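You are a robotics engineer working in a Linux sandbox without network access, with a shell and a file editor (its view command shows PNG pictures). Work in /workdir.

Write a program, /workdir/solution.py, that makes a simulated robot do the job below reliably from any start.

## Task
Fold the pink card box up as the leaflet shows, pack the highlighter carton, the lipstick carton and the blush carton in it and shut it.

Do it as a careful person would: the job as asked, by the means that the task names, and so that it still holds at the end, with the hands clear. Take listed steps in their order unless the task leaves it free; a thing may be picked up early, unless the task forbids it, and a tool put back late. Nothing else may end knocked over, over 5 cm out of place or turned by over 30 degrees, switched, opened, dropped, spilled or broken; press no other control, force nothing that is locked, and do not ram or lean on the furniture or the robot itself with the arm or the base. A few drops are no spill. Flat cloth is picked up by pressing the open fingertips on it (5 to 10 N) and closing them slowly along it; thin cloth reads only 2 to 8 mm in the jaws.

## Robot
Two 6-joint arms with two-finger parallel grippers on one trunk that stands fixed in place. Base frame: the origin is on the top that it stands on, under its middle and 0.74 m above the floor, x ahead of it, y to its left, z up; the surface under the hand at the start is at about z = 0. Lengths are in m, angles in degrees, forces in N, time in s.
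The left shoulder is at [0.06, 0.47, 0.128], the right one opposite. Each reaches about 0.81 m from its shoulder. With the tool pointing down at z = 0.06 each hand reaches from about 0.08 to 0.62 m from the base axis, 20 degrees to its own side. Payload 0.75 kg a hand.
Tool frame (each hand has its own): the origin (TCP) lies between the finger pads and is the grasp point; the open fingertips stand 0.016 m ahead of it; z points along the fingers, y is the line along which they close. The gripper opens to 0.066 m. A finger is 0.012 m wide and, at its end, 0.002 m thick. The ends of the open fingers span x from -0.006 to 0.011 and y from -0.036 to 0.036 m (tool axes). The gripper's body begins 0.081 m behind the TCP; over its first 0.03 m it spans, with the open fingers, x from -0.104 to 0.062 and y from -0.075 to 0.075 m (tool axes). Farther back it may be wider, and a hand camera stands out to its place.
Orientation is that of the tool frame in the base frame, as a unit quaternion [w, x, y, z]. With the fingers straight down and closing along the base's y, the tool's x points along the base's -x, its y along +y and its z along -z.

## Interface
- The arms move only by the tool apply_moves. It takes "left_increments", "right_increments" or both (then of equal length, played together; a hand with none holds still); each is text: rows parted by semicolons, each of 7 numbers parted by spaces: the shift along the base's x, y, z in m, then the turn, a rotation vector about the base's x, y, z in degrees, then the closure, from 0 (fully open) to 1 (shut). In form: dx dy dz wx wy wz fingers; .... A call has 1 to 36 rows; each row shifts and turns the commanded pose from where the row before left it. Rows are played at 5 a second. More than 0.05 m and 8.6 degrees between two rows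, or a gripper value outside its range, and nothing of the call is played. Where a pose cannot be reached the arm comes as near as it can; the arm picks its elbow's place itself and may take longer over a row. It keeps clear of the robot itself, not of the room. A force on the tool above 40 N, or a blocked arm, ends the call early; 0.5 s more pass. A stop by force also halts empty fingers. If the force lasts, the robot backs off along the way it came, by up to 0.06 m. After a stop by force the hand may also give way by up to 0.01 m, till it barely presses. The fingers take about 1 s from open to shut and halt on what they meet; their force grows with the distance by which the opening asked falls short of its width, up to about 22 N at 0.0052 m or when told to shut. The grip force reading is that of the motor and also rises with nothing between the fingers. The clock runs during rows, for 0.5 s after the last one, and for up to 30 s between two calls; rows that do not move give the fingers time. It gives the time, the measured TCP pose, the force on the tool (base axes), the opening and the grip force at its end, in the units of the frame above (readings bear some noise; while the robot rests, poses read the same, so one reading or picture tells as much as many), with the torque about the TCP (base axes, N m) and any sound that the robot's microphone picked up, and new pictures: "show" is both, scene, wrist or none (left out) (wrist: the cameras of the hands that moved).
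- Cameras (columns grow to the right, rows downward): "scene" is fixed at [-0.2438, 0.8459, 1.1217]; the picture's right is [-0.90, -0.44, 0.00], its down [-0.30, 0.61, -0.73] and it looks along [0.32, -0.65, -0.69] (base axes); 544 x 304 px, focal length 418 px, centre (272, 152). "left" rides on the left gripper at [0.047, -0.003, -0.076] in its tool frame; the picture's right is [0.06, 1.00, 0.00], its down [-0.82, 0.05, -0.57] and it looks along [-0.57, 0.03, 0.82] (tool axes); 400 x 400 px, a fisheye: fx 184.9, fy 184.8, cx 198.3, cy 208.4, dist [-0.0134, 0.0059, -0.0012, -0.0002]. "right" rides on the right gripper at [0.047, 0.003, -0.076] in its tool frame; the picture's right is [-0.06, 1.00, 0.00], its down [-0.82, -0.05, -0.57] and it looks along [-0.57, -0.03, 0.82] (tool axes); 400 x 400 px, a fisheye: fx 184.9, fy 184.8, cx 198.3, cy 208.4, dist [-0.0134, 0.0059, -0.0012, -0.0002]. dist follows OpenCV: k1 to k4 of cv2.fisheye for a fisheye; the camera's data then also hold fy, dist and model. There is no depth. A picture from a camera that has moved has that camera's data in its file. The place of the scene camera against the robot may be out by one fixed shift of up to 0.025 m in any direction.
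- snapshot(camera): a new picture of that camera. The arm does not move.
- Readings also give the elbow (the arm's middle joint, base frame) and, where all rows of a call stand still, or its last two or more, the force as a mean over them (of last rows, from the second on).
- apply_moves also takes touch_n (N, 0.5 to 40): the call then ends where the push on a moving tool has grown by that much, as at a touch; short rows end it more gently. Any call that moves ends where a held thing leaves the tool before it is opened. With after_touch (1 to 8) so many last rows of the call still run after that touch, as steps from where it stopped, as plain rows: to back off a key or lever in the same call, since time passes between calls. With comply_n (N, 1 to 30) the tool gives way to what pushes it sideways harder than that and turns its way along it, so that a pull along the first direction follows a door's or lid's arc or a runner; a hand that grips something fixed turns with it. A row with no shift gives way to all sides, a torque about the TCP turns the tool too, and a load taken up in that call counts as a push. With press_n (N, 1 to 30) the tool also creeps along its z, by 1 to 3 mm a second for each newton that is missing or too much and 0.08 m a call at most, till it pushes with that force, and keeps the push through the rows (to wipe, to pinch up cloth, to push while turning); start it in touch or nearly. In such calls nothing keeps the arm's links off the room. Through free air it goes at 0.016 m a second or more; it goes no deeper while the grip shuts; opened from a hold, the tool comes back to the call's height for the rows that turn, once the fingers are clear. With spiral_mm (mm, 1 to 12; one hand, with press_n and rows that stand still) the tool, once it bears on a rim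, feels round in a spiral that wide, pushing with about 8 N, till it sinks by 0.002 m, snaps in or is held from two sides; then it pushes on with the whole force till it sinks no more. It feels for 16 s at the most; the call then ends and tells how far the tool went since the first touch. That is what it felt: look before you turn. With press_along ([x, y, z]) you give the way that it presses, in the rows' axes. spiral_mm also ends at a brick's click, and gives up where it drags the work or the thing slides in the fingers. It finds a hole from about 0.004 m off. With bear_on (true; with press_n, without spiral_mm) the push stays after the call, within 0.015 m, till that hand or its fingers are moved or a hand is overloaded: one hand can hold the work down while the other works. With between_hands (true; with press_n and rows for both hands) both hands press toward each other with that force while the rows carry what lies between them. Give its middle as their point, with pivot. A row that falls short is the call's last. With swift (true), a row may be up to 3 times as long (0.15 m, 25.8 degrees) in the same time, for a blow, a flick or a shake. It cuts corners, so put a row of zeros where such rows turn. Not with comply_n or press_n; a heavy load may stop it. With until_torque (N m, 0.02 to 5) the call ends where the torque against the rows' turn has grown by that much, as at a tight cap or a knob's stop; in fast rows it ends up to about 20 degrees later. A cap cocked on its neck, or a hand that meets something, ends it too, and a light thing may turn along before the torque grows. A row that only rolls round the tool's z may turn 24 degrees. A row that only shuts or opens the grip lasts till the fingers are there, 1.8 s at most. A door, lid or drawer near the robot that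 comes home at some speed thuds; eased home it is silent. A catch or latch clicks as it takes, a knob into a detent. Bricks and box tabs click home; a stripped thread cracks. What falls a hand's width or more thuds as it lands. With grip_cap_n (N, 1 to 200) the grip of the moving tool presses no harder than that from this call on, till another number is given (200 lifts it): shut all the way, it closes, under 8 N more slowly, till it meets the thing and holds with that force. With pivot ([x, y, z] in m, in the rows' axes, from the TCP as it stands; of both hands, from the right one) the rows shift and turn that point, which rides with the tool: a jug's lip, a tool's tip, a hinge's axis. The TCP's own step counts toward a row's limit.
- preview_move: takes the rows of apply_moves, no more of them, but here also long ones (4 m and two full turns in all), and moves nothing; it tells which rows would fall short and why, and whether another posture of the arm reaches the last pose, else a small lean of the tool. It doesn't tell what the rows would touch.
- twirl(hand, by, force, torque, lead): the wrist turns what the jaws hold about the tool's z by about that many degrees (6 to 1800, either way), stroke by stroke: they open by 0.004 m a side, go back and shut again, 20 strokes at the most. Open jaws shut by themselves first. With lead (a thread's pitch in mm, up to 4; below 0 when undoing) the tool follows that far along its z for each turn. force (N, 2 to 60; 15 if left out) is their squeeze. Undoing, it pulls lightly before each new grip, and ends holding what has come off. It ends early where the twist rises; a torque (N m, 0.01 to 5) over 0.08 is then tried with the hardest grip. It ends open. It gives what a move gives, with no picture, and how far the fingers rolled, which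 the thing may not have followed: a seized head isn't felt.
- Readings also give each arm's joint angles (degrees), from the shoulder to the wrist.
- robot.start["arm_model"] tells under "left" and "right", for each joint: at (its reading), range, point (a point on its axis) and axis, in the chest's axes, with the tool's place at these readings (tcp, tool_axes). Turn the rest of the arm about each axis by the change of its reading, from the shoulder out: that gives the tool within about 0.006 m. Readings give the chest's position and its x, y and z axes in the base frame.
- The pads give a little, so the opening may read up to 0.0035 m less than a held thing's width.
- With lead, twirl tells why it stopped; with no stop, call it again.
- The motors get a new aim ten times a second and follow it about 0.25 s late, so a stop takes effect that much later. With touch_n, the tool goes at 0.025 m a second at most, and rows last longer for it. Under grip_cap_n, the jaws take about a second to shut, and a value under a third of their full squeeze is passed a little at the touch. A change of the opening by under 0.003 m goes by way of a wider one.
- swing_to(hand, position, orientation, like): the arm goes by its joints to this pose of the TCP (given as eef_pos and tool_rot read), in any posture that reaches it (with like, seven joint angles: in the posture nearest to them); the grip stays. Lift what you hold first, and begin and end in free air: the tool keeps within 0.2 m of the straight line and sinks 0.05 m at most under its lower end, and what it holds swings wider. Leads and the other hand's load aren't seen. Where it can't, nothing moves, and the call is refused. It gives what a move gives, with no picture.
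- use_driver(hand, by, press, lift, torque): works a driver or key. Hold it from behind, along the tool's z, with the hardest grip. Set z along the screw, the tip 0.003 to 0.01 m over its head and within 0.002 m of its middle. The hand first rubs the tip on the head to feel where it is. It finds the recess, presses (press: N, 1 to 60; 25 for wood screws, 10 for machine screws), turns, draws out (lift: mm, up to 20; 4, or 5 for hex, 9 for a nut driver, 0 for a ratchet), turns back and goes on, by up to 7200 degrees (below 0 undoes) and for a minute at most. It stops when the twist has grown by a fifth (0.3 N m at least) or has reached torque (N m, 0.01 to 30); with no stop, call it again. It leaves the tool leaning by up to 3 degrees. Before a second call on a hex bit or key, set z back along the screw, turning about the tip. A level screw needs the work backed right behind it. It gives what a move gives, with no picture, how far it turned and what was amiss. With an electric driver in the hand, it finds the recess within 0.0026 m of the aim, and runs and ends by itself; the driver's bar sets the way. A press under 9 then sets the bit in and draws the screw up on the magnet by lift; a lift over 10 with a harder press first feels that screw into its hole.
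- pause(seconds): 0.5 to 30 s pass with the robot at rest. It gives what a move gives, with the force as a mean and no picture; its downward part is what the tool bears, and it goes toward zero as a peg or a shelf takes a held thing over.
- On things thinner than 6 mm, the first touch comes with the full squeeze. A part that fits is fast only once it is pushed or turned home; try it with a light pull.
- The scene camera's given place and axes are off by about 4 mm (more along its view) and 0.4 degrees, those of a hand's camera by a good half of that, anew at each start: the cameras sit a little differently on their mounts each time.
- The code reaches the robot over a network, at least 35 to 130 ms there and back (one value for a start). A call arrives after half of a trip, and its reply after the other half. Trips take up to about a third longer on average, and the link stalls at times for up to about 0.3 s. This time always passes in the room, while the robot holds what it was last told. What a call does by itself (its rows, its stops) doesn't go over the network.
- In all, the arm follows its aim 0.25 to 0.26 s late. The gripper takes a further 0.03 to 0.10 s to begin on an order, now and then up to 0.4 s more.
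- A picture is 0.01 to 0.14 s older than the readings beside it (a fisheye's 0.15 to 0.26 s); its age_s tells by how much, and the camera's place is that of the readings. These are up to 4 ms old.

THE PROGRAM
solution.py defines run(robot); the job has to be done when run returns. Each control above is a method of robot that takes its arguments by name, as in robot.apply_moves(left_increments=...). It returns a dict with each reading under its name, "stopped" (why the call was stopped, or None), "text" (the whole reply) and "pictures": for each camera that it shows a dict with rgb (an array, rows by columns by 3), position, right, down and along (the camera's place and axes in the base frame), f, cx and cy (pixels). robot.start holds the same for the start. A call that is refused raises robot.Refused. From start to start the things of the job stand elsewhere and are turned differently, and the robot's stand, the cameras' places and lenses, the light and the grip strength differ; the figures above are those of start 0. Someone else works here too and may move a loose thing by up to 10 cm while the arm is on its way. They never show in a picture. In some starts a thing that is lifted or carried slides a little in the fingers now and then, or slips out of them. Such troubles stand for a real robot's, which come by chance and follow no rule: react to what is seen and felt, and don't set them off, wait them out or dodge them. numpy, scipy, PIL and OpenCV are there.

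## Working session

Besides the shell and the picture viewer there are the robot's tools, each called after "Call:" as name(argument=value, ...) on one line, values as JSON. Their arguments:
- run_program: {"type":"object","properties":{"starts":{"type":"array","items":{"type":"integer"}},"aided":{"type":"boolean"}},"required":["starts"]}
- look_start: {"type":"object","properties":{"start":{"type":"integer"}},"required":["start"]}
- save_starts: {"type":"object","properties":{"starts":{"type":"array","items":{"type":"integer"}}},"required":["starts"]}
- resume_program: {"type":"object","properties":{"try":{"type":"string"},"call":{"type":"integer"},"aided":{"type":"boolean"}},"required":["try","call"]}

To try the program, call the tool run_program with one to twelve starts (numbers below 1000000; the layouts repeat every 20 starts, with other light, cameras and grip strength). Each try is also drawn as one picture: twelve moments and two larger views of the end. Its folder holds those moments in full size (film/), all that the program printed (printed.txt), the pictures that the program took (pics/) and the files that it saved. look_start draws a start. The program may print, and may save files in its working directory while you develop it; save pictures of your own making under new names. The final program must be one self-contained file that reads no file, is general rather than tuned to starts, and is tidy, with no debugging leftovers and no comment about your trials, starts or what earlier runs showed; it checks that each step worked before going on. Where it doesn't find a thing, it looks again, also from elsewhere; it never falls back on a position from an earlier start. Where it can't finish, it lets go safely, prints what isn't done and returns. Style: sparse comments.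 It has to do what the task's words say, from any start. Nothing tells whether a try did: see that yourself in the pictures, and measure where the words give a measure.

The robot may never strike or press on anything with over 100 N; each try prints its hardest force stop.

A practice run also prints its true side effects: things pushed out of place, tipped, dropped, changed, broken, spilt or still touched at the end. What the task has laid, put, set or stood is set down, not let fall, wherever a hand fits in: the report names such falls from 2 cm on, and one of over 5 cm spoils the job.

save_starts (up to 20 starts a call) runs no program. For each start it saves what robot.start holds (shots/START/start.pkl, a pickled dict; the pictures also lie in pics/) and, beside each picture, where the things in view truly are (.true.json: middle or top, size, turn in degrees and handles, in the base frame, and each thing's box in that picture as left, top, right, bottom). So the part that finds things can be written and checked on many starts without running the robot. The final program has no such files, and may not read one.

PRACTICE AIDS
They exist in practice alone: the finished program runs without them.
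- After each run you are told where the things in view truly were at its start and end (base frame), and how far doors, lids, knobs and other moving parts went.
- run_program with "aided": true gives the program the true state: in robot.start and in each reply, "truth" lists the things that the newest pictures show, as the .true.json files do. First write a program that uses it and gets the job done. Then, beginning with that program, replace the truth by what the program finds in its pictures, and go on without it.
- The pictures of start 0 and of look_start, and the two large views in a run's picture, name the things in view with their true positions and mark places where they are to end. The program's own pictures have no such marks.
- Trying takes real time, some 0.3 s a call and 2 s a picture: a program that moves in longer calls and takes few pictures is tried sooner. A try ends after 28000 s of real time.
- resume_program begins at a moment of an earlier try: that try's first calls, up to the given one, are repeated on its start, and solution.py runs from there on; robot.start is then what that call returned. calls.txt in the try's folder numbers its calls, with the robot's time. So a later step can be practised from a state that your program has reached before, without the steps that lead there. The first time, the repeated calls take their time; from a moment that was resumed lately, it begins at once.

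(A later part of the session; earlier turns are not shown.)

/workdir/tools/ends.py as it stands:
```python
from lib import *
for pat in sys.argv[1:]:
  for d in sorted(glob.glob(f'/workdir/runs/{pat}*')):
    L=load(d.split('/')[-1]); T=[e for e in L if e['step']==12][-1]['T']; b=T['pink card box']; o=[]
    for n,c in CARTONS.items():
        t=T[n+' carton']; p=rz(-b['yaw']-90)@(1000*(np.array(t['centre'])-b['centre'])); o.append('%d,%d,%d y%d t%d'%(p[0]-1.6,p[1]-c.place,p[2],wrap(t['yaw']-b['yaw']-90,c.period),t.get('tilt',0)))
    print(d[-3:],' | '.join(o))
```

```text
truly, at the start (base frame, m): pink card box middle [0.169, 0.031, 0.001], turned -102.0 degrees; highlighter carton middle [0.059, -0.241, 0.017], turned -84.0 degrees; pink card box inside top [0.171, 0.031, 0.003], turned -102.0 degrees; lipstick carton middle [0.147, -0.242, 0.019], turned -95.0 degrees; blush carton middle [0.235, -0.242, 0.017], turned -98.0 degrees; white wash cloth middle [0.305, -0.442, 0.019], its own corners [[0.378, -0.394, 0.003], [0.371, -0.505, 0.003], [0.236, -0.401, 0.003], [0.378, -0.367, 0.013]], 36% lying open; narrow work board middle [0.147, -0.242, 0.004], turned -90.0 degrees; pink card box right lid wing middle [0.326, -0.111, 0.001], turned to 0.0 degrees (shut 90.0, open 0.0); pink card box left back ear middle [0.282, 0.127, 0.001], turned to 0.0 degrees (shut 90.0, open 0.0); pink card box right back ear middle [0.235, -0.102, 0.001], turned to 0.0 degrees (shut 90.0, open 0.0); pink card box left lid wing middle [0.37, 0.099, 0.001], turned to 0.0 degrees (shut 90.0, open 0.0); pink card box left side middle [0.193, 0.146, 0.001], turned to -0.0 degrees (shut 90.0, open 0.0)
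truly, at the end (base frame, m): pink card box inside top [0.243, 0.023, 0.003], turned -8.0 degrees; narrow work board middle [0.147, -0.242, 0.004], turned -90.0 degrees; white wash cloth middle [0.305, -0.442, 0.019], its own corners [[0.378, -0.394, 0.003], [0.371, -0.505, 0.003], [0.236, -0.401, 0.003], [0.378, -0.367, 0.013]], 36% lying open; pink card box back wall middle [0.252, 0.088, 0.028], turned to 87.6 degrees (shut 90.0, open 0.0); pink card box wall top middle [0.233, -0.04, 0.054], turned to 85.0 degrees (shut 90.0, open 0.0); pink card box lid middle [0.243, 0.028, 0.054], turned to 92.1 degrees (shut 90.0, open 0.0); pink card box front wall middle [0.233, -0.043, 0.028], turned to 89.5 degrees (shut 90.0, open 0.0); pink card box inner wall middle [0.234, -0.037, 0.028], turned to 94.1 degrees (shut 90.0, open 0.0); pink card box lid flap middle [0.234, -0.033, 0.032], turned to 87.6 degrees (shut 90.0, open 0.0); pink card box left lid wing middle [0.156, 0.038, 0.034], turned to 89.5 degrees (shut 90.0, open 0.0); pink card box left side middle [0.152, 0.035, 0.028], turned to 90.1 degrees (shut 90.0, open 0.0); pink card box right side middle [0.333, 0.008, 0.028], turned to 89.3 degrees (shut 90.0, open 0.0); box leaflet middle [0.581, -0.022, 0.133], turned -84.0 degrees
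truly, parts that move: pink card box right lid wing turns from 90 (shut) to 0 (open) degrees: 0 at the start, 0 to 172 on the way, 89.3 at the end; pink card box left back ear turns from 90 (shut) to 0 (open) degrees: 0 at the start, -80.4 to 160.9 on the way, 89.5 at the end; pink card box right back ear turns from 90 (shut) to 0 (open) degrees: 0 at the start, -80.4 to 161.8 on the way, 89.5 at the end; pink card box left lid wing turns from 90 (shut) to 0 (open) degrees: 0 at the start, 0 to 172 on the way, 89.5 at the end; pink card box left side turns from 90 (shut) to 0 (open) degrees: -0 at the start, -0 to 163.8 on the way, 90.1 at the end; pink card box right side turns from 90 (shut) to 0 (open) degrees: -0 at the start, -0 to 163.4 on the way, 89.3 at the end; pink card box lid turns from 90 (shut) to 0 (open) degrees: -0 at the start, -2.6 to 92.1 on the way, 92.1 at the end; pink card box back wall turns from 90 (shut) to 0 (open) degrees: -0 at the start, -1.2 to 87.6 on the way, 87.6 at the end

start 204: the program ran to its end; ended at 689 s after 277 calls; force stops 1, the hardest at 40 N; side effects: none; picture: runs/044_start204/film.png
truly, at the start (base frame, m): pink card box middle [0.164, -0.012, 0.001], turned -99.0 degrees; highlighter carton middle [0.029, -0.322, 0.017], turned -84.0 degrees; pink card box inside top [0.166, -0.013, 0.003], turned -99.0 degrees; lipstick carton middle [0.117, -0.322, 0.019], turned -95.0 degrees; blush carton middle [0.205, -0.322, 0.017], turned -98.0 degrees; white wash cloth middle [0.305, -0.492, 0.019], its own corners [[0.377, -0.445, 0.003], [0.37, -0.555, 0.003], [0.236, -0.451, 0.003], [0.378, -0.417, 0.013]], 36% lying open; narrow work board middle [0.117, -0.322, 0.004], turned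 -90.0 degrees; pink card box right lid wing middle [0.328, -0.147, 0.001], turned to 0.0 degrees (shut 90.0, open 0.0); pink card box right back ear middle [0.236, -0.143, 0.001], turned to 0.0 degrees (shut 90.0, open 0.0); box leaflet middle [0.597, -0.09, 0.133], turned -87.0 degrees; pink card box right side middle [0.146, -0.128, 0.001], turned to -0.0 degrees (shut 90.0, open 0.0); lilac tray middle [0.44, -0.755, 0.018], turned -90.0 degrees; pink card box lid flap middle [0.424, -0.054, 0.001], turned to 0.0 degrees (shut 90.0, open 0.0); pink card box lid middle [0.342, -0.041, 0.001], turned to -0.0 degrees (shut 90.0, open 0.0)
truly, at the end (base frame, m): pink card box middle [0.27, 0.053, 0.001], turned -18.0 degrees; highlighter carton middle [0.029, -0.322, 0.017], turned -84.0 degrees; pink card box inside top [0.27, 0.055, 0.003], turned -18.0 degrees; lipstick carton middle [0.117, -0.322, 0.019], turned -95.0 degrees; blush carton middle [0.205, -0.322, 0.017], turned -98.0 degrees; pink card box left lid wing middle [0.225, 0.26, 0.001], turned to 0.1 degrees (shut 90.0, open 0.0); pink card box lid flap middle [0.351, 0.303, 0.001], turned to 0.0 degrees (shut 90.0, open 0.0); pink card box lid middle [0.325, 0.224, 0.001], turned to -0.1 degrees (shut 90.0, open 0.0); pink card box left back ear middle [0.23, 0.134, 0.027], turned to 86.1 degrees (shut 90.0, open 0.0); pink card box back wall middle [0.298, 0.141, 0.001], turned to 0.1 degrees (shut 90.0, open 0.0); narrow work board middle [0.117, -0.322, 0.004], turned -90.0 degrees; pink card box right back ear middle [0.349, 0.096, 0.028], turned to 85.4 degrees (shut 90.0, open 0.0); pink card box right lid wing middle [0.428, 0.194, 0.001], turned to 0.3 degrees (shut 90.0, open 0.0); white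 wash cloth middle [0.305, -0.492, 0.019], its own corners [[0.377, -0.445, 0.003], [0.37, -0.555, 0.003], [0.236, -0.451, 0.003], [0.378, -0.417, 0.013]], 36% lying open; pink card box left side middle [0.183, 0.082, 0.028], turned to 89.9 degrees (shut 90.0, open 0.0); pink card box wall top middle [0.25, -0.007, 0.054], turned to 86.5 degrees (shut 90.0, open 0.0)
truly, parts that move: pink card box right lid wing turns from 90 (shut) to 0 (open) degrees: 0 at the start, 0 to 0.4 on the way, 0.3 at the end; pink card box right back ear turns from 90 (shut) to 0 (open) degrees: 0 at the start, -80.4 to 161.7 on the way, 85.4 at the end; pink card box right side turns from 90 (shut) to 0 (open) degrees: -0 at the start, -0 to 163.1 on the way, 89.7 at the end; pink card box lid flap turns from 90 (shut) to 0 (open) degrees: 0 at the start, 0 to 0.1 on the way, 0 at the end; pink card box lid turns from 90 (shut) to 0 (open) degrees: -0 at the start, -0.1 to 0.3 on the way, -0.1 at the end; pink card box back wall turns from 90 (shut) to 0 (open) degrees: -0 at the start, -1.2 to 0.5 on the way, 0.1 at the end; pink card box right front ear turns from 90 (shut) to 0 (open) degrees: -0 at the start, -79 to 163.7 on the way, 89.6 at the end; pink card box front wall turns from 90 (shut) to 0 (open) degrees: -0 at the start, -0.1 to 90.5 on the way, 89.5 at the end

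start 206: the program ran to its end; ended at 930 s after 365 calls; force stops 0; side effects: none; picture: runs/044_start206/film.png
truly, at the start (base frame, m): pink card box middle [0.191, -0.034, 0.001], turned -85.0 degrees; highlighter carton middle [0.19, -0.258, 0.017], turned -78.0 degrees; pink card box inside top [0.192, -0.034, 0.003], turned -85.0 degrees; lipstick carton middle [0.278, -0.248, 0.019], turned -89.0 degrees; blush carton middle [0.365, -0.239, 0.017], turned -92.0 degrees; pink card box back wall middle [0.283, -0.026, 0.001], turned to -0.0 degrees (shut 90.0, open 0.0); pink card box lid middle [0.37, -0.019, 0.001], turned to -0.0 degrees (shut 90.0, open 0.0); pink card box left back ear middle [0.272, 0.091, 0.001], turned to 0.0 degrees (shut 90.0, open 0.0); pink card box left lid wing middle [0.364, 0.088, 0.001], turned to 0.0 degrees (shut 90.0, open 0.0); pink card box right back ear middle [0.292, -0.143, 0.001], turned to 0.0 degrees (shut 90.0, open 0.0); pink card box left side middle [0.181, 0.083, 0.001], turned to -0.0 degrees (shut 90.0, open 0.0); white wash cloth middle [0.305, -0.442, 0.019], its own corners [[0.377, -0.395, 0.003], [0.37, -0.505, 0.003], [0.236, -0.401, 0.003], [0.378, -0.367, 0.013]], 36% lying open; pink card box right lid wing middle [0.382, -0.125, 0.001], turned to 0.0 degrees (shut 90.0, open 0.0); pink card box right side middle [0.201, -0.151, 0.001], turned to -0.0 degrees (shut 90.0, open 0.0); pink card box lid flap middle [0.453, -0.012, 0.001], turned to 0.0 degrees (shut 90.0, open 0.0); pink card box front wall middle [0.099, -0.041, 0.001], turned to -0.0 degrees (shut 90.0, open 0.0)
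truly, at the end (base frame, m): pink card box inside top [0.239, 0.024, 0.003], turned -9.0 degrees; narrow work board middle [0.278, -0.248, 0.004], turned -84.0 degrees; white wash cloth middle [0.305, -0.442, 0.019], its own corners [[0.377, -0.395, 0.003], [0.37, -0.505, 0.003], [0.236, -0.401, 0.003], [0.378, -0.367, 0.013]], 36% lying open; pink card box back wall middle [0.249, 0.088, 0.028], turned to 87.7 degrees (shut 90.0, open 0.0); pink card box wall top middle [0.229, -0.04, 0.054], turned to 85.1 degrees (shut 90.0, open 0.0); pink card box lid middle [0.24, 0.029, 0.053], turned to 92.7 degrees (shut 90.0, open 0.0); pink card box front wall middle [0.228, -0.043, 0.028], turned to 89.5 degrees (shut 90.0, open 0.0); pink card box inner wall middle [0.229, -0.037, 0.028], turned to 94.1 degrees (shut 90.0, open 0.0); pink card box lid flap middle [0.23, -0.033, 0.031], turned to 87.1 degrees (shut 90.0, open 0.0); pink card box left lid wing middle [0.153, 0.04, 0.034], turned to 89.7 degrees (shut 90.0, open 0.0); pink card box left side middle [0.149, 0.037, 0.028], turned to 89.9 degrees (shut 90.0, open 0.0); pink card box right side middle [0.329, 0.008, 0.028], turned to 89.4 degrees (shut 90.0, open 0.0); box leaflet middle [0.584, 0.01, 0.133], turned -86.0 degrees
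truly, parts that move: pink card box back wall turns from 90 (shut) to 0 (open) degrees: -0 at the start, -1.3 to 87.7 on the way, 87.7 at the end; pink card box lid turns from 90 (shut) to 0 (open) degrees: -0 at the start, -7 to 92.7 on the way, 92.7 at the end; pink card box left back ear turns from 90 (shut) to 0 (open) degrees: 0 at the start, -80.4 to 161.2 on the way, 89.5 at the end; pink card box left lid wing turns from 90 (shut) to 0 (open) degrees: 0 at the start, 0 to 172 on the way, 89.7 at the end; pink card box right back ear turns from 90 (shut) to 0 (open) degrees: 0 at the start, -80.4 to 161 on the way, 89.5 at the end; pink card box left side turns from 90 (shut) to 0 (open) degrees: -0 at the start, -0 to 163.7 on the way, 89.9 at the end; pink card box right lid wing turns from 90 (shut) to 0 (open) degrees: 0 at the start, 0 to 172 on the way, 89.8 at the end; pink card box right side turns from 90 (shut) to 0 (open) degrees: -0 at the start, -0 to 163.4 on the way, 89.4 at the end

start 208: the program ran to its end; ended at 957 s after 380 calls; force stops 0; side effects: none; picture: runs/044_start208/film.png
truly, at the start (base frame, m): pink card box middle [0.155, -0.092, 0.001], turned -103.0 degrees; highlighter carton middle [0.054, -0.334, 0.017], turned -80.0 degrees; pink card box inside top [0.156, -0.092, 0.003], turned -103.0 degrees; lipstick carton middle [0.141, -0.329, 0.019], turned -91.0 degrees; blush carton middle [0.229, -0.323, 0.017], turned -94.0 degrees; white wash cloth middle [0.305, -0.492, 0.019], its own corners [[0.377, -0.445, 0.003], [0.37, -0.555, 0.003], [0.236, -0.451, 0.003], [0.378, -0.417, 0.013]], 36% lying open; narrow work board middle [0.141, -0.329, 0.004], turned -86.0 degrees; pink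 card box right lid wing middle [0.309, -0.237, 0.001], turned to 0.0 degrees (shut 90.0, open 0.0); pink card box right back ear middle [0.217, -0.227, 0.001], turned to 0.0 degrees (shut 90.0, open 0.0); pink card box right side middle [0.128, -0.207, 0.001], turned to -0.0 degrees (shut 90.0, open 0.0); pink card box lid middle [0.329, -0.132, 0.001], turned to -0.0 degrees (shut 90.0, open 0.0); pink card box lid flap middle [0.411, -0.151, 0.001], turned to 0.0 degrees (shut 90.0, open 0.0); pink card box back wall middle [0.244, -0.113, 0.001], turned to -0.0 degrees (shut 90.0, open 0.0); white tray middle [0.125, -0.712, 0.018], turned -90.0 degrees; pink card box right front ear middle [0.039, -0.186, 0.001], turned to -0.0 degrees (shut 90.0, open 0.0); lilac tray middle [0.44, -0.755, 0.018], turned -90.0 degrees
truly, at the end (base frame, m): pink card box inside top [0.244, 0.021, 0.003], turned -10.0 degrees; narrow work board middle [0.142, -0.329, 0.004], turned -86.0 degrees; pink card box back wall middle [0.255, 0.086, 0.028], turned to 87.7 degrees (shut 90.0, open 0.0); pink card box wall top middle [0.233, -0.042, 0.054], turned to 83.7 degrees (shut 90.0, open 0.0); white wash cloth middle [0.305, -0.492, 0.019], its own corners [[0.377, -0.445, 0.003], [0.37, -0.555, 0.003], [0.236, -0.451, 0.003], [0.378, -0.417, 0.013]], 36% lying open; pink card box lid middle [0.245, 0.026, 0.053], turned to 92.9 degrees (shut 90.0, open 0.0); pink card box front wall middle [0.233, -0.045, 0.028], turned to 89.5 degrees (shut 90.0, open 0.0); pink card box inner wall middle [0.234, -0.039, 0.029], turned to 95.5 degrees (shut 90.0, open 0.0); pink card box lid flap middle [0.234, -0.035, 0.031], turned to 86.9 degrees (shut 90.0, open 0.0); pink card box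 left lid wing middle [0.158, 0.038, 0.033], turned to 89.6 degrees (shut 90.0, open 0.0); pink card box left side middle [0.154, 0.035, 0.028], turned to 89.8 degrees (shut 90.0, open 0.0); pink card box right side middle [0.334, 0.004, 0.028], turned to 89.8 degrees (shut 90.0, open 0.0); box leaflet middle [0.581, 0.036, 0.133], turned -88.0 degrees
truly, parts that move: pink card box right lid wing turns from 90 (shut) to 0 (open) degrees: 0 at the start, 0 to 172 on the way, 89.9 at the end; pink card box right back ear turns from 90 (shut) to 0 (open) degrees: 0 at the start, -80.4 to 162.1 on the way, 89.5 at the end; pink card box right side turns from 90 (shut) to 0 (open) degrees: -0 at the start, -0 to 163.4 on the way, 89.8 at the end; pink card box lid turns from 90 (shut) to 0 (open) degrees: -0 at the start, -6.8 to 92.9 on the way, 92.9 at the end; pink card box lid flap turns from 90 (shut) to 0 (open) degrees: 0 at the start, 0 to 100.3 on the way, 86.9 at the end; pink card box back wall turns from 90 (shut) to 0 (open) degrees: -0 at the start, -1.2 to 87.7 on the way, 87.7 at the end; pink card box right front ear turns from 90 (shut) to 0 (open) degrees: -0 at the start, -79.7 to 160.7 on the way, 89.6 at the end; pink card box left lid wing turns from 90 (shut) to 0 (open) degrees: 0 at the start, 0 to 172 on the way, 89.6 at the end

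start 209: the program ran to its end; ended at 1084 s after 427 calls; force stops 0; side effects: none; picture: runs/044_start209/film.png
truly, at the start (base frame, m): pink card box middle [0.143, 0.039, 0.001], turned -102.0 degrees; highlighter carton middle [0.057, -0.247, 0.017], turned -88.0 degrees; pink card box inside top [0.145, 0.039, 0.003], turned -102.0 degrees; lipstick carton middle [0.145, -0.253, 0.019], turned -99.0 degrees; blush carton middle [0.233, -0.259, 0.017], turned -102.0 degrees; white wash cloth middle [0.305, -0.442, 0.019], its own corners [[0.378, -0.394, 0.003], [0.371, -0.505, 0.003], [0.236, -0.401, 0.003], [0.378, -0.367, 0.013]], 36% lying open; lilac tray middle [0.44, -0.705, 0.018], turned -90.0 degrees; narrow work board middle [0.145, -0.253, 0.004], turned -94.0 degrees; white tray middle [0.125, -0.662, 0.018], turned -90.0 degrees
truly, at the end (base frame, m): pink card box inside top [0.24, 0.022, 0.003], turned -9.0 degrees; narrow work board middle [0.145, -0.253, 0.004], turned -94.0 degrees; white wash cloth middle [0.305, -0.442, 0.019], its own corners [[0.378, -0.394, 0.003], [0.371, -0.505, 0.003], [0.236, -0.401, 0.003], [0.378, -0.367, 0.013]], 36% lying open; pink card box back wall middle [0.25, 0.086, 0.028], turned to 87.7 degrees (shut 90.0, open 0.0); pink card box wall top middle [0.229, -0.042, 0.054], turned to 83.6 degrees (shut 90.0, open 0.0); pink card box lid middle [0.241, 0.026, 0.053], turned to 93.3 degrees (shut 90.0, open 0.0); pink card box front wall middle [0.229, -0.045, 0.028], turned to 89.5 degrees (shut 90.0, open 0.0); pink card box inner wall middle [0.23, -0.039, 0.029], turned to 95.5 degrees (shut 90.0, open 0.0); pink card box lid flap middle [0.23, -0.035, 0.03],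 turned to 86.5 degrees (shut 90.0, open 0.0); pink card box left lid wing middle [0.154, 0.038, 0.033], turned to 90.1 degrees (shut 90.0, open 0.0); pink card box left side middle [0.149, 0.035, 0.028], turned to 89.8 degrees (shut 90.0, open 0.0); pink card box right side middle [0.33, 0.005, 0.028], turned to 89.4 degrees (shut 90.0, open 0.0); box leaflet middle [0.581, -0.01, 0.133], turned -84.0 degrees
truly, parts that move: pink card box right lid wing turns from 90 (shut) to 0 (open) degrees: 0 at the start, 0 to 172 on the way, 90 at the end; pink card box right back ear turns from 90 (shut) to 0 (open) degrees: 0 at the start, -80.4 to 162.8 on the way, 89.5 at the end; pink card box right side turns from 90 (shut) to 0 (open) degrees: -0 at the start, -0 to 163.2 on the way, 89.4 at the end; pink card box lid turns from 90 (shut) to 0 (open) degrees: -0 at the start, -7.2 to 93.3 on the way, 93.3 at the end; pink card box lid flap turns from 90 (shut) to 0 (open) degrees: 0 at the start, 0 to 103.9 on the way, 86.5 at the end; pink card box back wall turns from 90 (shut) to 0 (open) degrees: -0 at the start, -1.3 to 87.7 on the way, 87.7 at the end; pink card box left lid wing turns from 90 (shut) to 0 (open) degrees: 0 at the start, 0 to 172 on the way, 90.1 at the end; pink card box front wall turns from 90 (shut) to 0 (open) degrees: -0 at the start, -0.1 to 90.5 on the way, 89.5 at the end

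start 211: the program ran to its end; ended at 956 s after 375 calls; force stops 0; side effects: none; picture: runs/044_start211/film.png
truly, at the start (base frame, m): pink card box middle [0.183, -0.077, 0.001], turned -111.0 degrees; highlighter carton middle [0.045, -0.329, 0.017], turned -85.0 degrees; pink card box inside top [0.185, -0.078, 0.003], turned -111.0 degrees; lipstick carton middle [0.133, -0.331, 0.019], turned -96.0 degrees; blush carton middle [0.221, -0.333, 0.017], turned -99.0 degrees; pink card box left back ear middle [0.311, -0.001, 0.001], turned to 0.0 degrees (shut 90.0, open 0.0); pink card box left side middle [0.225, 0.032, 0.001], turned to -0.0 degrees (shut 90.0, open 0.0); pink card box back wall middle [0.269, -0.11, 0.001], turned to -0.0 degrees (shut 90.0, open 0.0); pink card box left lid wing middle [0.392, -0.043, 0.001], turned to 0.0 degrees (shut 90.0, open 0.0); pink card box lid middle [0.351, -0.142, 0.001], turned to -0.0 degrees (shut 90.0, open 0.0); pink card box left front ear middle [0.139, 0.065, 0.001], turned to -0.0 degrees (shut 90.0, open 0.0); white wash cloth middle [0.305, -0.492, 0.019], its own corners [[0.377, -0.445, 0.003], [0.37, -0.555, 0.003], [0.236, -0.451, 0.003], [0.378, -0.417, 0.013]], 36% lying open; pink card box front wall middle [0.097, -0.044, 0.001], turned to -0.0 degrees (shut 90.0, open 0.0); pink card box right back ear middle [0.227, -0.22, 0.001], turned to 0.0 degrees (shut 90.0, open 0.0); pink card box lid flap middle [0.429, -0.171, 0.001], turned to 0.0 degrees (shut 90.0, open 0.0); pink card box wall top middle [0.07, -0.034, 0.001], turned to -0.0 degrees (shut 90.0, open 0.0)
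truly, at the end (base frame, m): pink card box inside top [0.241, 0.031, 0.003], turned -9.0 degrees; narrow work board middle [0.133, -0.331, 0.004], turned -91.0 degrees; pink card box back wall middle [0.251, 0.096, 0.028], turned to 87.6 degrees (shut 90.0, open 0.0); pink card box wall top middle [0.231, -0.032, 0.054], turned to 84.8 degrees (shut 90.0, open 0.0); white wash cloth middle [0.305, -0.492, 0.019], its own corners [[0.377, -0.445, 0.003], [0.37, -0.555, 0.003], [0.236, -0.451, 0.003], [0.378, -0.417, 0.013]], 36% lying open; pink card box lid middle [0.242, 0.036, 0.054], turned to 91.9 degrees (shut 90.0, open 0.0); pink card box front wall middle [0.231, -0.035, 0.028], turned to 89.5 degrees (shut 90.0, open 0.0); pink card box inner wall middle [0.232, -0.029, 0.028], turned to 94.4 degrees (shut 90.0, open 0.0); pink card box lid flap middle [0.232, -0.025, 0.033], turned to 87.8 degrees (shut 90.0, open 0.0); pink card box left lid wing middle [0.155, 0.047, 0.035], turned to 89.7 degrees (shut 90.0, open 0.0); pink card box left side middle [0.151, 0.044, 0.028], turned to 89.8 degrees (shut 90.0, open 0.0); pink card box right side middle [0.331, 0.015, 0.028], turned to 89.2 degrees (shut 90.0, open 0.0); box leaflet middle [0.587, -0.108, 0.133], turned -87.0 degrees
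truly, parts that move: pink card box left back ear turns from 90 (shut) to 0 (open) degrees: 0 at the start, -80.4 to 161.4 on the way, 89.5 at the end; pink card box left side turns from 90 (shut) to 0 (open) degrees: -0 at the start, -0 to 163.4 on the way, 89.8 at the end; pink card box back wall turns from 90 (shut) to 0 (open) degrees: -0 at the start, -1.2 to 87.6 on the way, 87.6 at the end; pink card box left lid wing turns from 90 (shut) to 0 (open) degrees: 0 at the start, 0 to 172 on the way, 89.7 at the end; pink card box lid turns from 90 (shut) to 0 (open) degrees: -0 at the start, -3 to 91.9 on the way, 91.9 at the end; pink card box left front ear turns from 90 (shut) to 0 (open) degrees: -0 at the start, -79.7 to 163.4 on the way, 89.6 at the end; pink card box front wall turns from 90 (shut) to 0 (open) degrees: -0 at the start, -0.1 to 90.5 on the way, 89.5 at the end; pink card box right back ear turns from 90 (shut) to 0 (open) degrees: 0 at the start, -80.4 to 161.5 on the way, 89.5 at the end

start 213: the program ran to its end; ended at 953 s after 359 calls; force stops 0; side effects: none; picture: runs/044_start213/film.png
truly, at the start (base frame, m): pink card box middle [0.19, -0.024, 0.001], turned -108.0 degrees; highlighter carton middle [0.206, -0.323, 0.017], turned -86.0 degrees; pink card box inside top [0.191, -0.024, 0.003], turned -108.0 degrees; lipstick carton middle [0.294, -0.326, 0.019], turned -97.0 degrees; blush carton middle [0.382, -0.33, 0.017], turned -100.0 degrees; narrow work board middle [0.294, -0.326, 0.004], turned -92.0 degrees; white wash cloth middle [0.305, -0.492, 0.019], its own corners [[0.378, -0.444, 0.003], [0.371, -0.555, 0.003], [0.236, -0.451, 0.003], [0.378, -0.417, 0.013]], 36% lying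 open; pink card box right lid wing middle [0.329, -0.183, 0.001], turned to 0.0 degrees (shut 90.0, open 0.0); pink card box right back ear middle [0.239, -0.164, 0.001], turned to 0.0 degrees (shut 90.0, open 0.0); pink card box right side middle [0.152, -0.136, 0.001], turned to -0.0 degrees (shut 90.0, open 0.0); pink card box lid middle [0.36, -0.081, 0.001], turned to -0.0 degrees (shut 90.0, open 0.0); pink card box lid flap middle [0.439, -0.107, 0.001], turned to 0.0 degrees (shut 90.0, open 0.0); pink card box back wall middle [0.277, -0.053, 0.001], turned to -0.0 degrees (shut 90.0, open 0.0); pink card box right front ear middle [0.065, -0.106, 0.001], turned to -0.0 degrees (shut 90.0, open 0.0); pink card box left lid wing middle [0.397, 0.02, 0.001], turned to 0.0 degrees (shut 90.0, open 0.0); box leaflet middle [0.582, -0.014, 0.133], turned -87.0 degrees
truly, at the end (base frame, m): pink card box inside top [0.241, 0.022, 0.003], turned -10.0 degrees; narrow work board middle [0.294, -0.326, 0.004], turned -92.0 degrees; pink card box back wall middle [0.253, 0.087, 0.028], turned to 87.7 degrees (shut 90.0, open 0.0); white wash cloth middle [0.305, -0.492, 0.019], its own corners [[0.378, -0.444, 0.003], [0.371, -0.555, 0.003], [0.236, -0.451, 0.003], [0.378, -0.417, 0.013]], 36% lying open; pink card box wall top middle [0.23, -0.041, 0.054], turned to 83.8 degrees (shut 90.0, open 0.0); pink card box lid middle [0.242, 0.027, 0.052], turned to 94.0 degrees (shut 90.0, open 0.0); pink card box front wall middle [0.23, -0.044, 0.028], turned to 89.5 degrees (shut 90.0, open 0.0); pink card box inner wall middle [0.231, -0.038, 0.029], turned to 95.3 degrees (shut 90.0, open 0.0); pink card box lid flap middle [0.232, -0.034, 0.028], turned to 85.9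 degrees (shut 90.0, open 0.0); pink card box left lid wing middle [0.156, 0.04, 0.032], turned to 89.6 degrees (shut 90.0, open 0.0); pink card box left side middle [0.151, 0.037, 0.028], turned to 89.9 degrees (shut 90.0, open 0.0); pink card box right side middle [0.331, 0.005, 0.028], turned to 89.9 degrees (shut 90.0, open 0.0); box leaflet middle [0.582, -0.014, 0.133], turned -87.0 degrees
truly, parts that move: pink card box right lid wing turns from 90 (shut) to 0 (open) degrees: 0 at the start, 0 to 172 on the way, 89.8 at the end; pink card box right back ear turns from 90 (shut) to 0 (open) degrees: 0 at the start, -80.4 to 161.8 on the way, 89.5 at the end; pink card box right side turns from 90 (shut) to 0 (open) degrees: -0 at the start, -0 to 163.3 on the way, 89.9 at the end; pink card box lid turns from 90 (shut) to 0 (open) degrees: -0 at the start, -1 to 94 on the way, 94 at the end; pink card box lid flap turns from 90 (shut) to 0 (open) degrees: 0 at the start, 0 to 102.1 on the way, 85.9 at the end; pink card box back wall turns from 90 (shut) to 0 (open) degrees: -0 at the start, -1.3 to 87.7 on the way, 87.7 at the end; pink card box right front ear turns from 90 (shut) to 0 (open) degrees: -0 at the start, -79.5 to 162.8 on the way, 89.6 at the end; pink card box left lid wing turns from 90 (shut) to 0 (open) degrees: 0 at the start, 0 to 172 on the way, 89.6 at the end

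start 215: the program ran to its end; ended at 969 s after 378 calls; force stops 0; side effects: none; picture: runs/044_start215/film.png
truly, at the start (base frame, m): pink card box middle [0.145, -0.047, 0.001], turned -79.0 degrees; highlighter carton middle [0.169, -0.297, 0.017], turned -81.0 degrees; pink card box inside top [0.147, -0.046, 0.003], turned -79.0 degrees; lipstick carton middle [0.257, -0.293, 0.019], turned -92.0 degrees; blush carton middle [0.345, -0.288, 0.017], turned -95.0 degrees; white wash cloth middle [0.305, -0.492, 0.019], its own corners [[0.377, -0.445, 0.003], [0.37, -0.555, 0.003], [0.236, -0.451, 0.003], [0.378, -0.417, 0.013]], 36% lying open; narrow work board middle [0.257, -0.293, 0.004], turned -87.0 degrees; pink card box right back ear middle [0.258, -0.144, 0.001], turned to 0.0 degrees (shut 90.0, open 0.0); pink card box right lid wing middle [0.345, -0.116, 0.001], turned to 0.0 degrees (shut 90.0, open 0.0); pink card box right side middle [0.168, -0.162, 0.001], turned to -0.0 degrees (shut 90.0, open 0.0); lilac tray middle [0.44, -0.755, 0.018], turned -90.0 degrees
truly, at the end (base frame, m): pink card box inside top [0.242, 0.017, 0.003], turned -10.0 degrees; narrow work board middle [0.257, -0.292, 0.004], turned -87.0 degrees; pink card box back wall middle [0.253, 0.081, 0.028], turned to 87.7 degrees (shut 90.0, open 0.0); pink card box wall top middle [0.231, -0.047, 0.054], turned to 84.5 degrees (shut 90.0, open 0.0); white wash cloth middle [0.305, -0.492, 0.019], its own corners [[0.377, -0.445, 0.003], [0.37, -0.555, 0.003], [0.236, -0.451, 0.003], [0.378, -0.417, 0.013]], 36% lying open; pink card box front wall middle [0.231, -0.049, 0.028], turned to 89.5 degrees (shut 90.0, open 0.0);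 pink card box lid middle [0.243, 0.022, 0.053], turned to 93.2 degrees (shut 90.0, open 0.0); pink card box inner wall middle [0.232, -0.043, 0.028], turned to 94.6 degrees (shut 90.0, open 0.0); pink card box lid flap middle [0.232, -0.039, 0.03], turned to 86.6 degrees (shut 90.0, open 0.0); pink card box left lid wing middle [0.156, 0.034, 0.033], turned to 89.5 degrees (shut 90.0, open 0.0); pink card box left side middle [0.152, 0.031, 0.028], turned to 89.8 degrees (shut 90.0, open 0.0); pink card box right side middle [0.332, 0.0, 0.028], turned to 89.6 degrees (shut 90.0, open 0.0); box leaflet middle [0.586, -0.015, 0.133], turned -97.0 degrees
truly, parts that move: pink card box right back ear turns from 90 (shut) to 0 (open) degrees: 0 at the start, -80.4 to 162.7 on the way, 89.5 at the end; pink card box right lid wing turns from 90 (shut) to 0 (open) degrees: 0 at the start, 0 to 172 on the way, 89.6 at the end; pink card box right side turns from 90 (shut) to 0 (open) degrees: -0 at the start, -0 to 163.3 on the way, 89.6 at the end; pink card box right front ear turns from 90 (shut) to 0 (open) degrees: -0 at the start, -79.6 to 163.3 on the way, 89.6 at the end; pink card box back wall turns from 90 (shut) to 0 (open) degrees: -0 at the start, -1.3 to 87.7 on the way, 87.7 at the end; pink card box lid turns from 90 (shut) to 0 (open) degrees: -0 at the start, -5.6 to 93.2 on the way, 93.2 at the end; pink card box front wall turns from 90 (shut) to 0 (open) degrees: -0 at the start, -0.1 to 90.5 on the way, 89.5 at the end; pink card box wall top turns from 90 (shut) to 0 (open) degrees: -0 at the start, -0 to 99.3 on the way, 84.5 at the end

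start 217: the program ran to its end; ended at 919 s after 368 calls; force stops 0; side effects: none; picture: runs/044_start217/film.png
truly, at the start (base frame, m): pink card box middle [0.198, -0.055, 0.001], turned -82.0 degrees; highlighter carton middle [0.041, -0.322, 0.017], turned -76.0 degrees; pink card box inside top [0.199, -0.055, 0.003], turned -82.0 degrees; lipstick carton middle [0.128, -0.31, 0.019], turned -87.0 degrees; blush carton middle [0.215, -0.297, 0.017], turned -90.0 degrees; pink card box back wall middle [0.289, -0.042, 0.001], turned to -0.0 degrees (shut 90.0, open 0.0); pink card box lid middle [0.375, -0.03, 0.001], turned to -0.0 degrees (shut 90.0, open 0.0); pink card box left back ear middle [0.272, 0.074, 0.001], turned to 0.0 degrees (shut 90.0, open 0.0); pink card box left lid wing middle [0.363, 0.077, 0.001], turned to 0.0 degrees (shut 90.0, open 0.0); pink card box left side middle [0.181, 0.061, 0.001], turned to -0.0 degrees (shut 90.0, open 0.0); pink card box right back ear middle [0.305, -0.158, 0.001], turned to 0.0 degrees (shut 90.0, open 0.0); white wash cloth middle [0.305, -0.492, 0.019], its own corners [[0.377, -0.445, 0.003], [0.37, -0.555, 0.003], [0.236, -0.451, 0.003], [0.378, -0.417, 0.013]], 36% lying open; pink card box right lid wing middle [0.394, -0.135, 0.001], turned to 0.0 degrees (shut 90.0, open 0.0); pink card box right side middle [0.214, -0.172, 0.001], turned to -0.0 degrees (shut 90.0, open 0.0); pink card box lid flap middle [0.458, -0.018, 0.001], turned to 0.0 degrees (shut 90.0, open 0.0); pink card box front wall middle [0.107, -0.068, 0.001], turned to -0.0 degrees (shut 90.0, open 0.0)
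truly, at the end (base frame, m): pink card box inside top [0.241, 0.024, 0.003], turned -9.0 degrees; narrow work board middle [0.128, -0.309, 0.004], turned -82.0 degrees; pink card box back wall middle [0.251, 0.088, 0.028], turned to 87.6 degrees (shut 90.0, open 0.0); white wash cloth middle [0.305, -0.492, 0.019], its own corners [[0.377, -0.445, 0.003], [0.37, -0.555, 0.003], [0.236, -0.451, 0.003], [0.378, -0.417, 0.013]], 36% lying open; pink card box wall top middle [0.23, -0.04, 0.054], turned to 83.8 degrees (shut 90.0, open 0.0); pink card box lid middle [0.241, 0.029, 0.055], turned to 91.6 degrees (shut 90.0, open 0.0); pink card box front wall middle [0.23, -0.043, 0.028], turned to 89.5 degrees (shut 90.0, open 0.0); pink card box lid flap middle [0.231, -0.033, 0.033], turned to 88.1 degrees (shut 90.0, open 0.0); pink card box inner wall middle [0.231, -0.037, 0.029], turned to 95.4 degrees (shut 90.0, open 0.0); pink card box left lid wing middle [0.154, 0.039, 0.035], turned to 88.6 degrees (shut 90.0, open 0.0); pink card box left side middle [0.15, 0.037, 0.028], turned to 89.9 degrees (shut 90.0, open 0.0); pink card box right side middle [0.331, 0.007, 0.028], turned to 89.6 degrees (shut 90.0, open 0.0); box leaflet middle [0.586, 0.026, 0.133], turned -83.0 degrees
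truly, parts that move: pink card box back wall turns from 90 (shut) to 0 (open) degrees: -0 at the start, -1.3 to 87.6 on the way, 87.6 at the end; pink card box lid turns from 90 (shut) to 0 (open) degrees: -0 at the start, -3.9 to 91.6 on the way, 91.6 at the end; pink card box left back ear turns from 90 (shut) to 0 (open) degrees: 0 at the start, -80.4 to 161.2 on the way, 89.5 at the end; pink card box left lid wing turns from 90 (shut) to 0 (open) degrees: 0 at the start, 0 to 171.6 on the way, 88.6 at the end; pink card box left side turns from 90 (shut) to 0 (open) degrees: -0 at the start, -0 to 163.5 on the way, 89.9 at the end; pink card box right back ear turns from 90 (shut) to 0 (open) degrees: 0 at the start, -80.4 to 162.4 on the way, 89.5 at the end; pink card box right lid wing turns from 90 (shut) to 0 (open) degrees: 0 at the start, 0 to 172 on the way, 88.9 at the end; pink card box right side turns from 90 (shut) to 0 (open) degrees: -0 at the start, -0 to 163.3 on the way, 89.6 at the end
```

```bash
cd /workdir; W=150 ./pa 044 | grep -v -E 'f=4[0-9]\(8|fe=-28|^== 13|t=.* real'; ./py tools/ends.py 044
```

```text
## runs/044_start200
== 1 raising the right side t=86
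== 2 raising the left side t=181
== 3 turning in the back ears t=231
== 10 packing the lipstick carton t=761
   While packing the lipstick carton: the lipstick carton seems to have been moved
   ALL DONE
   glance 0.79@2 0.81@3 0.83@11 | cartons 0.18 0.164 0.43 0.18 0.206 0.56 0.31 0.65 0.034 0.56 0.68 0.38 0.087 0.44
## runs/044_start201
== 2 raising the left side t=178
== 3 turning in the back ears t=226
   ALL DONE
   glance 0.75@6 0.79@3 0.81@3 | cartons 0.46 0.464 0.67 0.41 0.71 0.148 0.53 0.72 0.41 0.099 0.43 0.32
## runs/044_start202
== 2 raising the left side t=159
== 3 turning in the back ears t=209
== 5 rolling over and locking the front wall t=396
   #146 roll_front |r[-36 -20 25] e[1.1 2.3 1.8] F[-5 1 1] ['stopped in row 4 (right hand): the held thing left the tool; '] pink(267 48 1 72/0) iw=45
   ALL DONE
   glance 0.59@6 0.60@9 0.75@12 | cartons 0.48 0.667 0.66 0.46 0.68 0.137 0.63 0.74 0.42 0.143 0.43 0.32
## runs/044_start203
== 5 rolling over and locking the front wall t=393
   #142 roll_front |r[-36 -21 25] e[1.4 1.3 1.8] F[-3 0 1] o34.2 ['stopped in row 4 (right hand): the held thing left the tool; '] iw=41
   ALL DONE
   glance 0.62@9 0.84@9 0.87@4 | cartons 0.33 0.751 0.59 0.42 0.78 0.170 0.72 0.80 0.41 0.179 0.44 0.32
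## runs/044_start204
== 5 rolling over and locking the front wall t=390
   #149 lock_front |r[-63.2 -22.1 2.6] e[-0.7 -0.1 -3.4] F[2 0 5] o13.6 ['stopped in row 3 (right hand): the force on the tool passed its limit at 40 N (
   While rolling over and locking the front wall: stopped in row 3 (right hand): the force on the tool passed its limit at 40 N (the readings are from af
== 5 rolling over and locking the front wall t=458
   == -> False
== 5 rolling over and locking the front wall t=540
   == -> False
== 5 rolling over and locking the front wall t=614
   == -> False
   NOT DONE
   glance 0.87@2 0.88@4 0.89@5 | cartons
## runs/044_start206
   ALL DONE
   glance 0.59@6 0.84@9 0.84@9 | cartons 0.33 0.495 0.53 0.34 0.71 0.097 0.66 0.75 0.39 0.171 0.44 0.30
## runs/044_start208
== 11 packing the highlighter carton t=786
   While packing the highlighter carton: the highlighter carton seems to have been moved
   ALL DONE
   glance 0.65@6 0.80@7 0.83@9 | cartons 0.28 0.585 0.64 0.34 0.78 0.185 0.08 0.68 0.160 0.52 0.79 0.42 0.135 0.46
## runs/044_start209
== 5 rolling over and locking the front wall t=422
   == -> False
   ALL DONE
   glance 0.67@7 0.73@6 0.81@9 | cartons 0.39 0.508 0.62 0.33 0.69 0.084 0.62 0.74 0.41 0.112 0.45 0.31
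## runs/044_start211
== 3 turning in the back ears t=233
   find_box [258.1 51.1 103.7] err [ 3.1 -0.5 -0.4] 1.00 
   ALL DONE
   glance 0.74@9 0.77@7 0.82@9 | cartons 0.33 0.574 0.60 0.40 0.81 0.128 0.76 0.76 0.41 0.140 0.44 0.32
## runs/044_start213
   ALL DONE
   glance 0.73@6 0.76@7 0.84@9 | cartons 0.42 0.431 0.56 0.38 0.70 0.075 0.62 0.73 0.40 0.127 0.47 0.31
## runs/044_start215
   ALL DONE
   glance 0.54@6 0.76@7 0.83@11 | cartons 0.36 0.669 0.61 0.41 0.72 0.161 0.63 0.79 0.42 0.152 0.44 0.33
## runs/044_start217
== 1 raising the right side t=87
== 2 raising the left side t=157
== 3 turning in the back ears t=204
   ALL DONE
   glance 0.66@7 0.78@6 0.81@2 | cartons 0.44 0.583 0.64 0.35 0.69 0.086 0.65 0.76 0.41 0.117 0.45 0.32
200 -4,1,13 y0 t0 | -2,0,11 y0 t0 | 0,0,11 y0 t0
201 -1,-1,13 y0 t0 | 0,-1,11 y0 t0 | 0,-2,11 y-1 t0
202 -1,1,13 y0 t0 | 0,0,11 y0 t0 | 1,2,11 y0 t0
203 0,0,13 y0 t0 | -1,0,11 y0 t0 | -1,-1,11 y1 t0Traceback (most recent call last):
  File "/workdir/tools/ends.py", line 4, in <module>
    L=load(d.split('/')[-1]); T=[e for e in L if e['step']==12][-1]['T']; b=T['pink card box']; o=[]
                                ~~~~~~~~~~~~~~~~~~~~~~~~~~~~~~~^^^^
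IndexError: list index out of range
```

```bash
cd /workdir; cp -r src keep/src_044
sed -i 's/    L=load(d.split(.\/.)\[-1\]); T=\[e for e in L if e\[.step.\]==12\]\[-1\]/    L=[e for e in load(d.split("\/")[-1]) if e["step"]==12]\n    if not L: continue\n    T=L[-1]/' tools/ends.py; ./py tools/ends.py 044 | tail -7
./pr 044_start204 200 | sed -n '/== 5 /,$p' | grep -E 'lock_front|== |heard|let_go .r' | cut -c1-150 | head -24; echo; ./pr 044_start209 200 | sed -n '/== 5 /,/== 6/p' | grep -E 'lock_front|== |heard' | cut -c1-130 | head -24
```

```text
206 0,0,13 y0 t0 | 0,-1,11 y0 t0 | 0,-2,11 y1 t0
208 -3,0,13 y-1 t0 | 0,3,11 y-1 t0 | 0,0,11 y0 t0
209 -3,0,13 y-1 t0 | 0,2,11 y-1 t0 | -1,-1,11 y0 t0
211 -3,0,13 y-1 t0 | 0,2,11 y0 t0 | -1,1,11 y0 t0
213 0,0,13 y0 t0 | -1,2,11 y0 t0 | 0,-3,11 y0 t0
215 1,0,13 y0 t0 | -1,0,11 y-1 t0 | 0,0,11 y0 t0
217 -1,0,13 y-1 t0 | 0,0,11 y-1 t0 | -2,1,11 y0 t0
== 5 rolling over and locking the front wall t=390
#142 lock_front |r[-36 -21 15] e[2.5 0.8 6.1] F[-6 2 3]  iw=51
#143 lock_front |r[-60 -23 15] e[2.1 -0.5 5.7] F[7 -1 3] o7.1  pink(275 55 1 73/0) iw=109 fw=90 wt=72
#144 lock_front |r[-60 -23 14] e[2.4 -0.5 5.5] F[7 -1 5] o6.9  
#145 lock_front |r[-60 -22 14] e[2.4 -0.5 6.3] F[1 0 16] o6.9  
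#146 lock_front |r[-60 -22 14] e[2.5 -0.5 6. ] F[0 0 22] o6.9  iw=107 wt=73
#147 lock_front |r[-60 -22 14] e[2.4 -0.5 5.8] F[-4 2 20] o6.9  iw=103 wt=77
#148 lock_front |r[-60 -22 14] e[2.4 -0.5 5.6] F[2 0 23] o6.9  iw=101 wt=79
#149 lock_front |r[-63.2 -22.1 2.6] e[-0.7 -0.1 -3.4] F[2 0 5] o13.6 ['stopped in row 3 (right hand): the force on the tool passed its limit at 40 N (
#150 let_go |r[-63.5 -22.8 2.9] e[-0.4 -0.7 0.3] F[0 0 2] ['heard: click, click'] 
== 5 rolling over and locking the front wall t=458
#172 lock_front |r[-37 -22 10] e[1.4 0.4 0.7] F[-2 0 1]  
#173 lock_front |r[-61.9 -22.5 4. ] e[0.6 -0.5 -5. ] F[11 -1 0] o7.1  pink(274 55 1 74/0)
#174 lock_front |r[-62.7 -21.7 3.8] e[-0.2 0.3 -5.2] F[10 -1 0] o7.4  pink(274 54 1 73/0)
#175 lock_front |r[-62.8 -21.6 3.6] e[-0.3 0.4 -4.4] F[-2 1 4] o7.4  
#176 lock_front |r[-62.8 -21.5 2.7] e[-0.3 0.5 -5.3] F[-1 1 7] o7.6  
#177 lock_front |r[-62.8 -21.5 2.5] e[-0.3 0.5 -5.5] F[4 0 13] o7.6  
#178 lock_front |r[-62.7 -21.3 2.4] e[-0.2 0.7 -5.6] F[5 0 18] o7.6  
#179 lock_front |r[-60.6 -23. 5.4] e[1.9 -1. -0.6] F[11 -1 0] o7.1  pink(275 56 1 74/0)
#180 lock_front |r[-61.4 -22.6 5.1] e[1.1 -0.6 -0.9] F[9 -1 1] o6.9  
#181 lock_front |r[-63.2 -21. 4.9] e[-0.7 1. -3.1] F[1 0 0] o6.9  pink(274 54 1 73/0)
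#182 lock_front |r[-63.4 -20.8 4.9] e[-0.9 1.2 -3.1] F[3 1 10] o6.9  
#183 lock_front |r[-63.4 -20.8 4.8] e[-0.9 1.2 -3.2] F[1 0 14] o6.9  
#184 lock_front |r[-63.5 -20.8 4.7] e[-1. 1.2 -3.3] F[1 1 19] o6.9  

== 5 rolling over and locking the front wall t=422
#153 lock_front |r[-36 -22 11] e[2. -0.3 2.4] F[-3 1 2]  
#154 lock_front |r[-62.7 -21.3 5. ] e[-0.2 0.7 -4. ] F[9 0 0]  rfe=92
#155 lock_front |r[-62.7 -21.4 5.6] e[-0.2 0.6 -3.4] F[9 0 0]  
#156 lock_front |r[-63.3 -20.9 3.3] e[-0.8 1.1 -4.7] F[2 1 4]  rfe=90
#157 lock_front |r[-64.4 -20.5 2.4] e[-1.9 1.5 -5.6] F[1 0 7]  
#158 lock_front |r[-64.4 -20.5 2.3] e[-1.9 1.5 -5.7] F[-3 1 12]  
#159 lock_front |r[-64.4 -20.5 2.3] e[-1.9 1.5 -5.7] F[-3 1 16]  
#160 lock_front |r[-62.1 -22.6 2.6] e[0.4 -0.6 -3.4] F[10 -1 0]  rfe=92 rs=87
#161 lock_front |r[-62.3 -22.7 2.4] e[0.2 -0.7 -3.6] F[8 -1 0]  
#162 lock_front |r[-62.8 -22.6 2.4] e[-0.3 -0.6 -5.6] F[9 -2 5]  rfe=90
#163 lock_front |r[-63.1 -22.5 2.5] e[-0.6 -0.5 -5.5] F[5 -1 8]  
#164 lock_front |r[-63.1 -22.5 2.4] e[-0.6 -0.5 -5.6] F[0 0 10]  
#165 lock_front |r[-63.2 -22.4 2.4] e[-0.7 -0.4 -5.6] F[6 0 16]  
#166 lock_front |r[-61.7 -21.8 2.4] e[0.8 0.2 -1.6] F[10 0 0]  pink(264 47 1 72/0) rfe=93
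#167 lock_front |r[-62.6 -21.6 2.3] e[-0.1 0.4 -1.7] F[9 0 0]  rfe=91
#168 lock_front |r[-66.3 -21.4 2.3] e[-3.8 0.6 -5.7] F[-2 0 0]  rfe=88
#169 lock_front |r[-66.6 -21.4 2.3] e[-4.1 0.6 -5.7] F[-1 1 6]  
#170 lock_front |r[-66.7 -21.4 2.2] e[-4.2 0.6 -5.8] F[-5 0 12]  
#171 lock_front |r[-66.6 -21.5 2.2] e[-4.1 0.5 -5.8] F[-6 2 17]  
#172 lock_front |r[-61.5 -22.4 6.7] e[1. -0.4 -1.3] F[4 1 -4]  
== -> False
== 5 rolling over and locking the front wall t=513
#198 lock_front |r[-34 -21 13] e[4.1 0.6 3.8] F[-6 0 2]  iw=53
```

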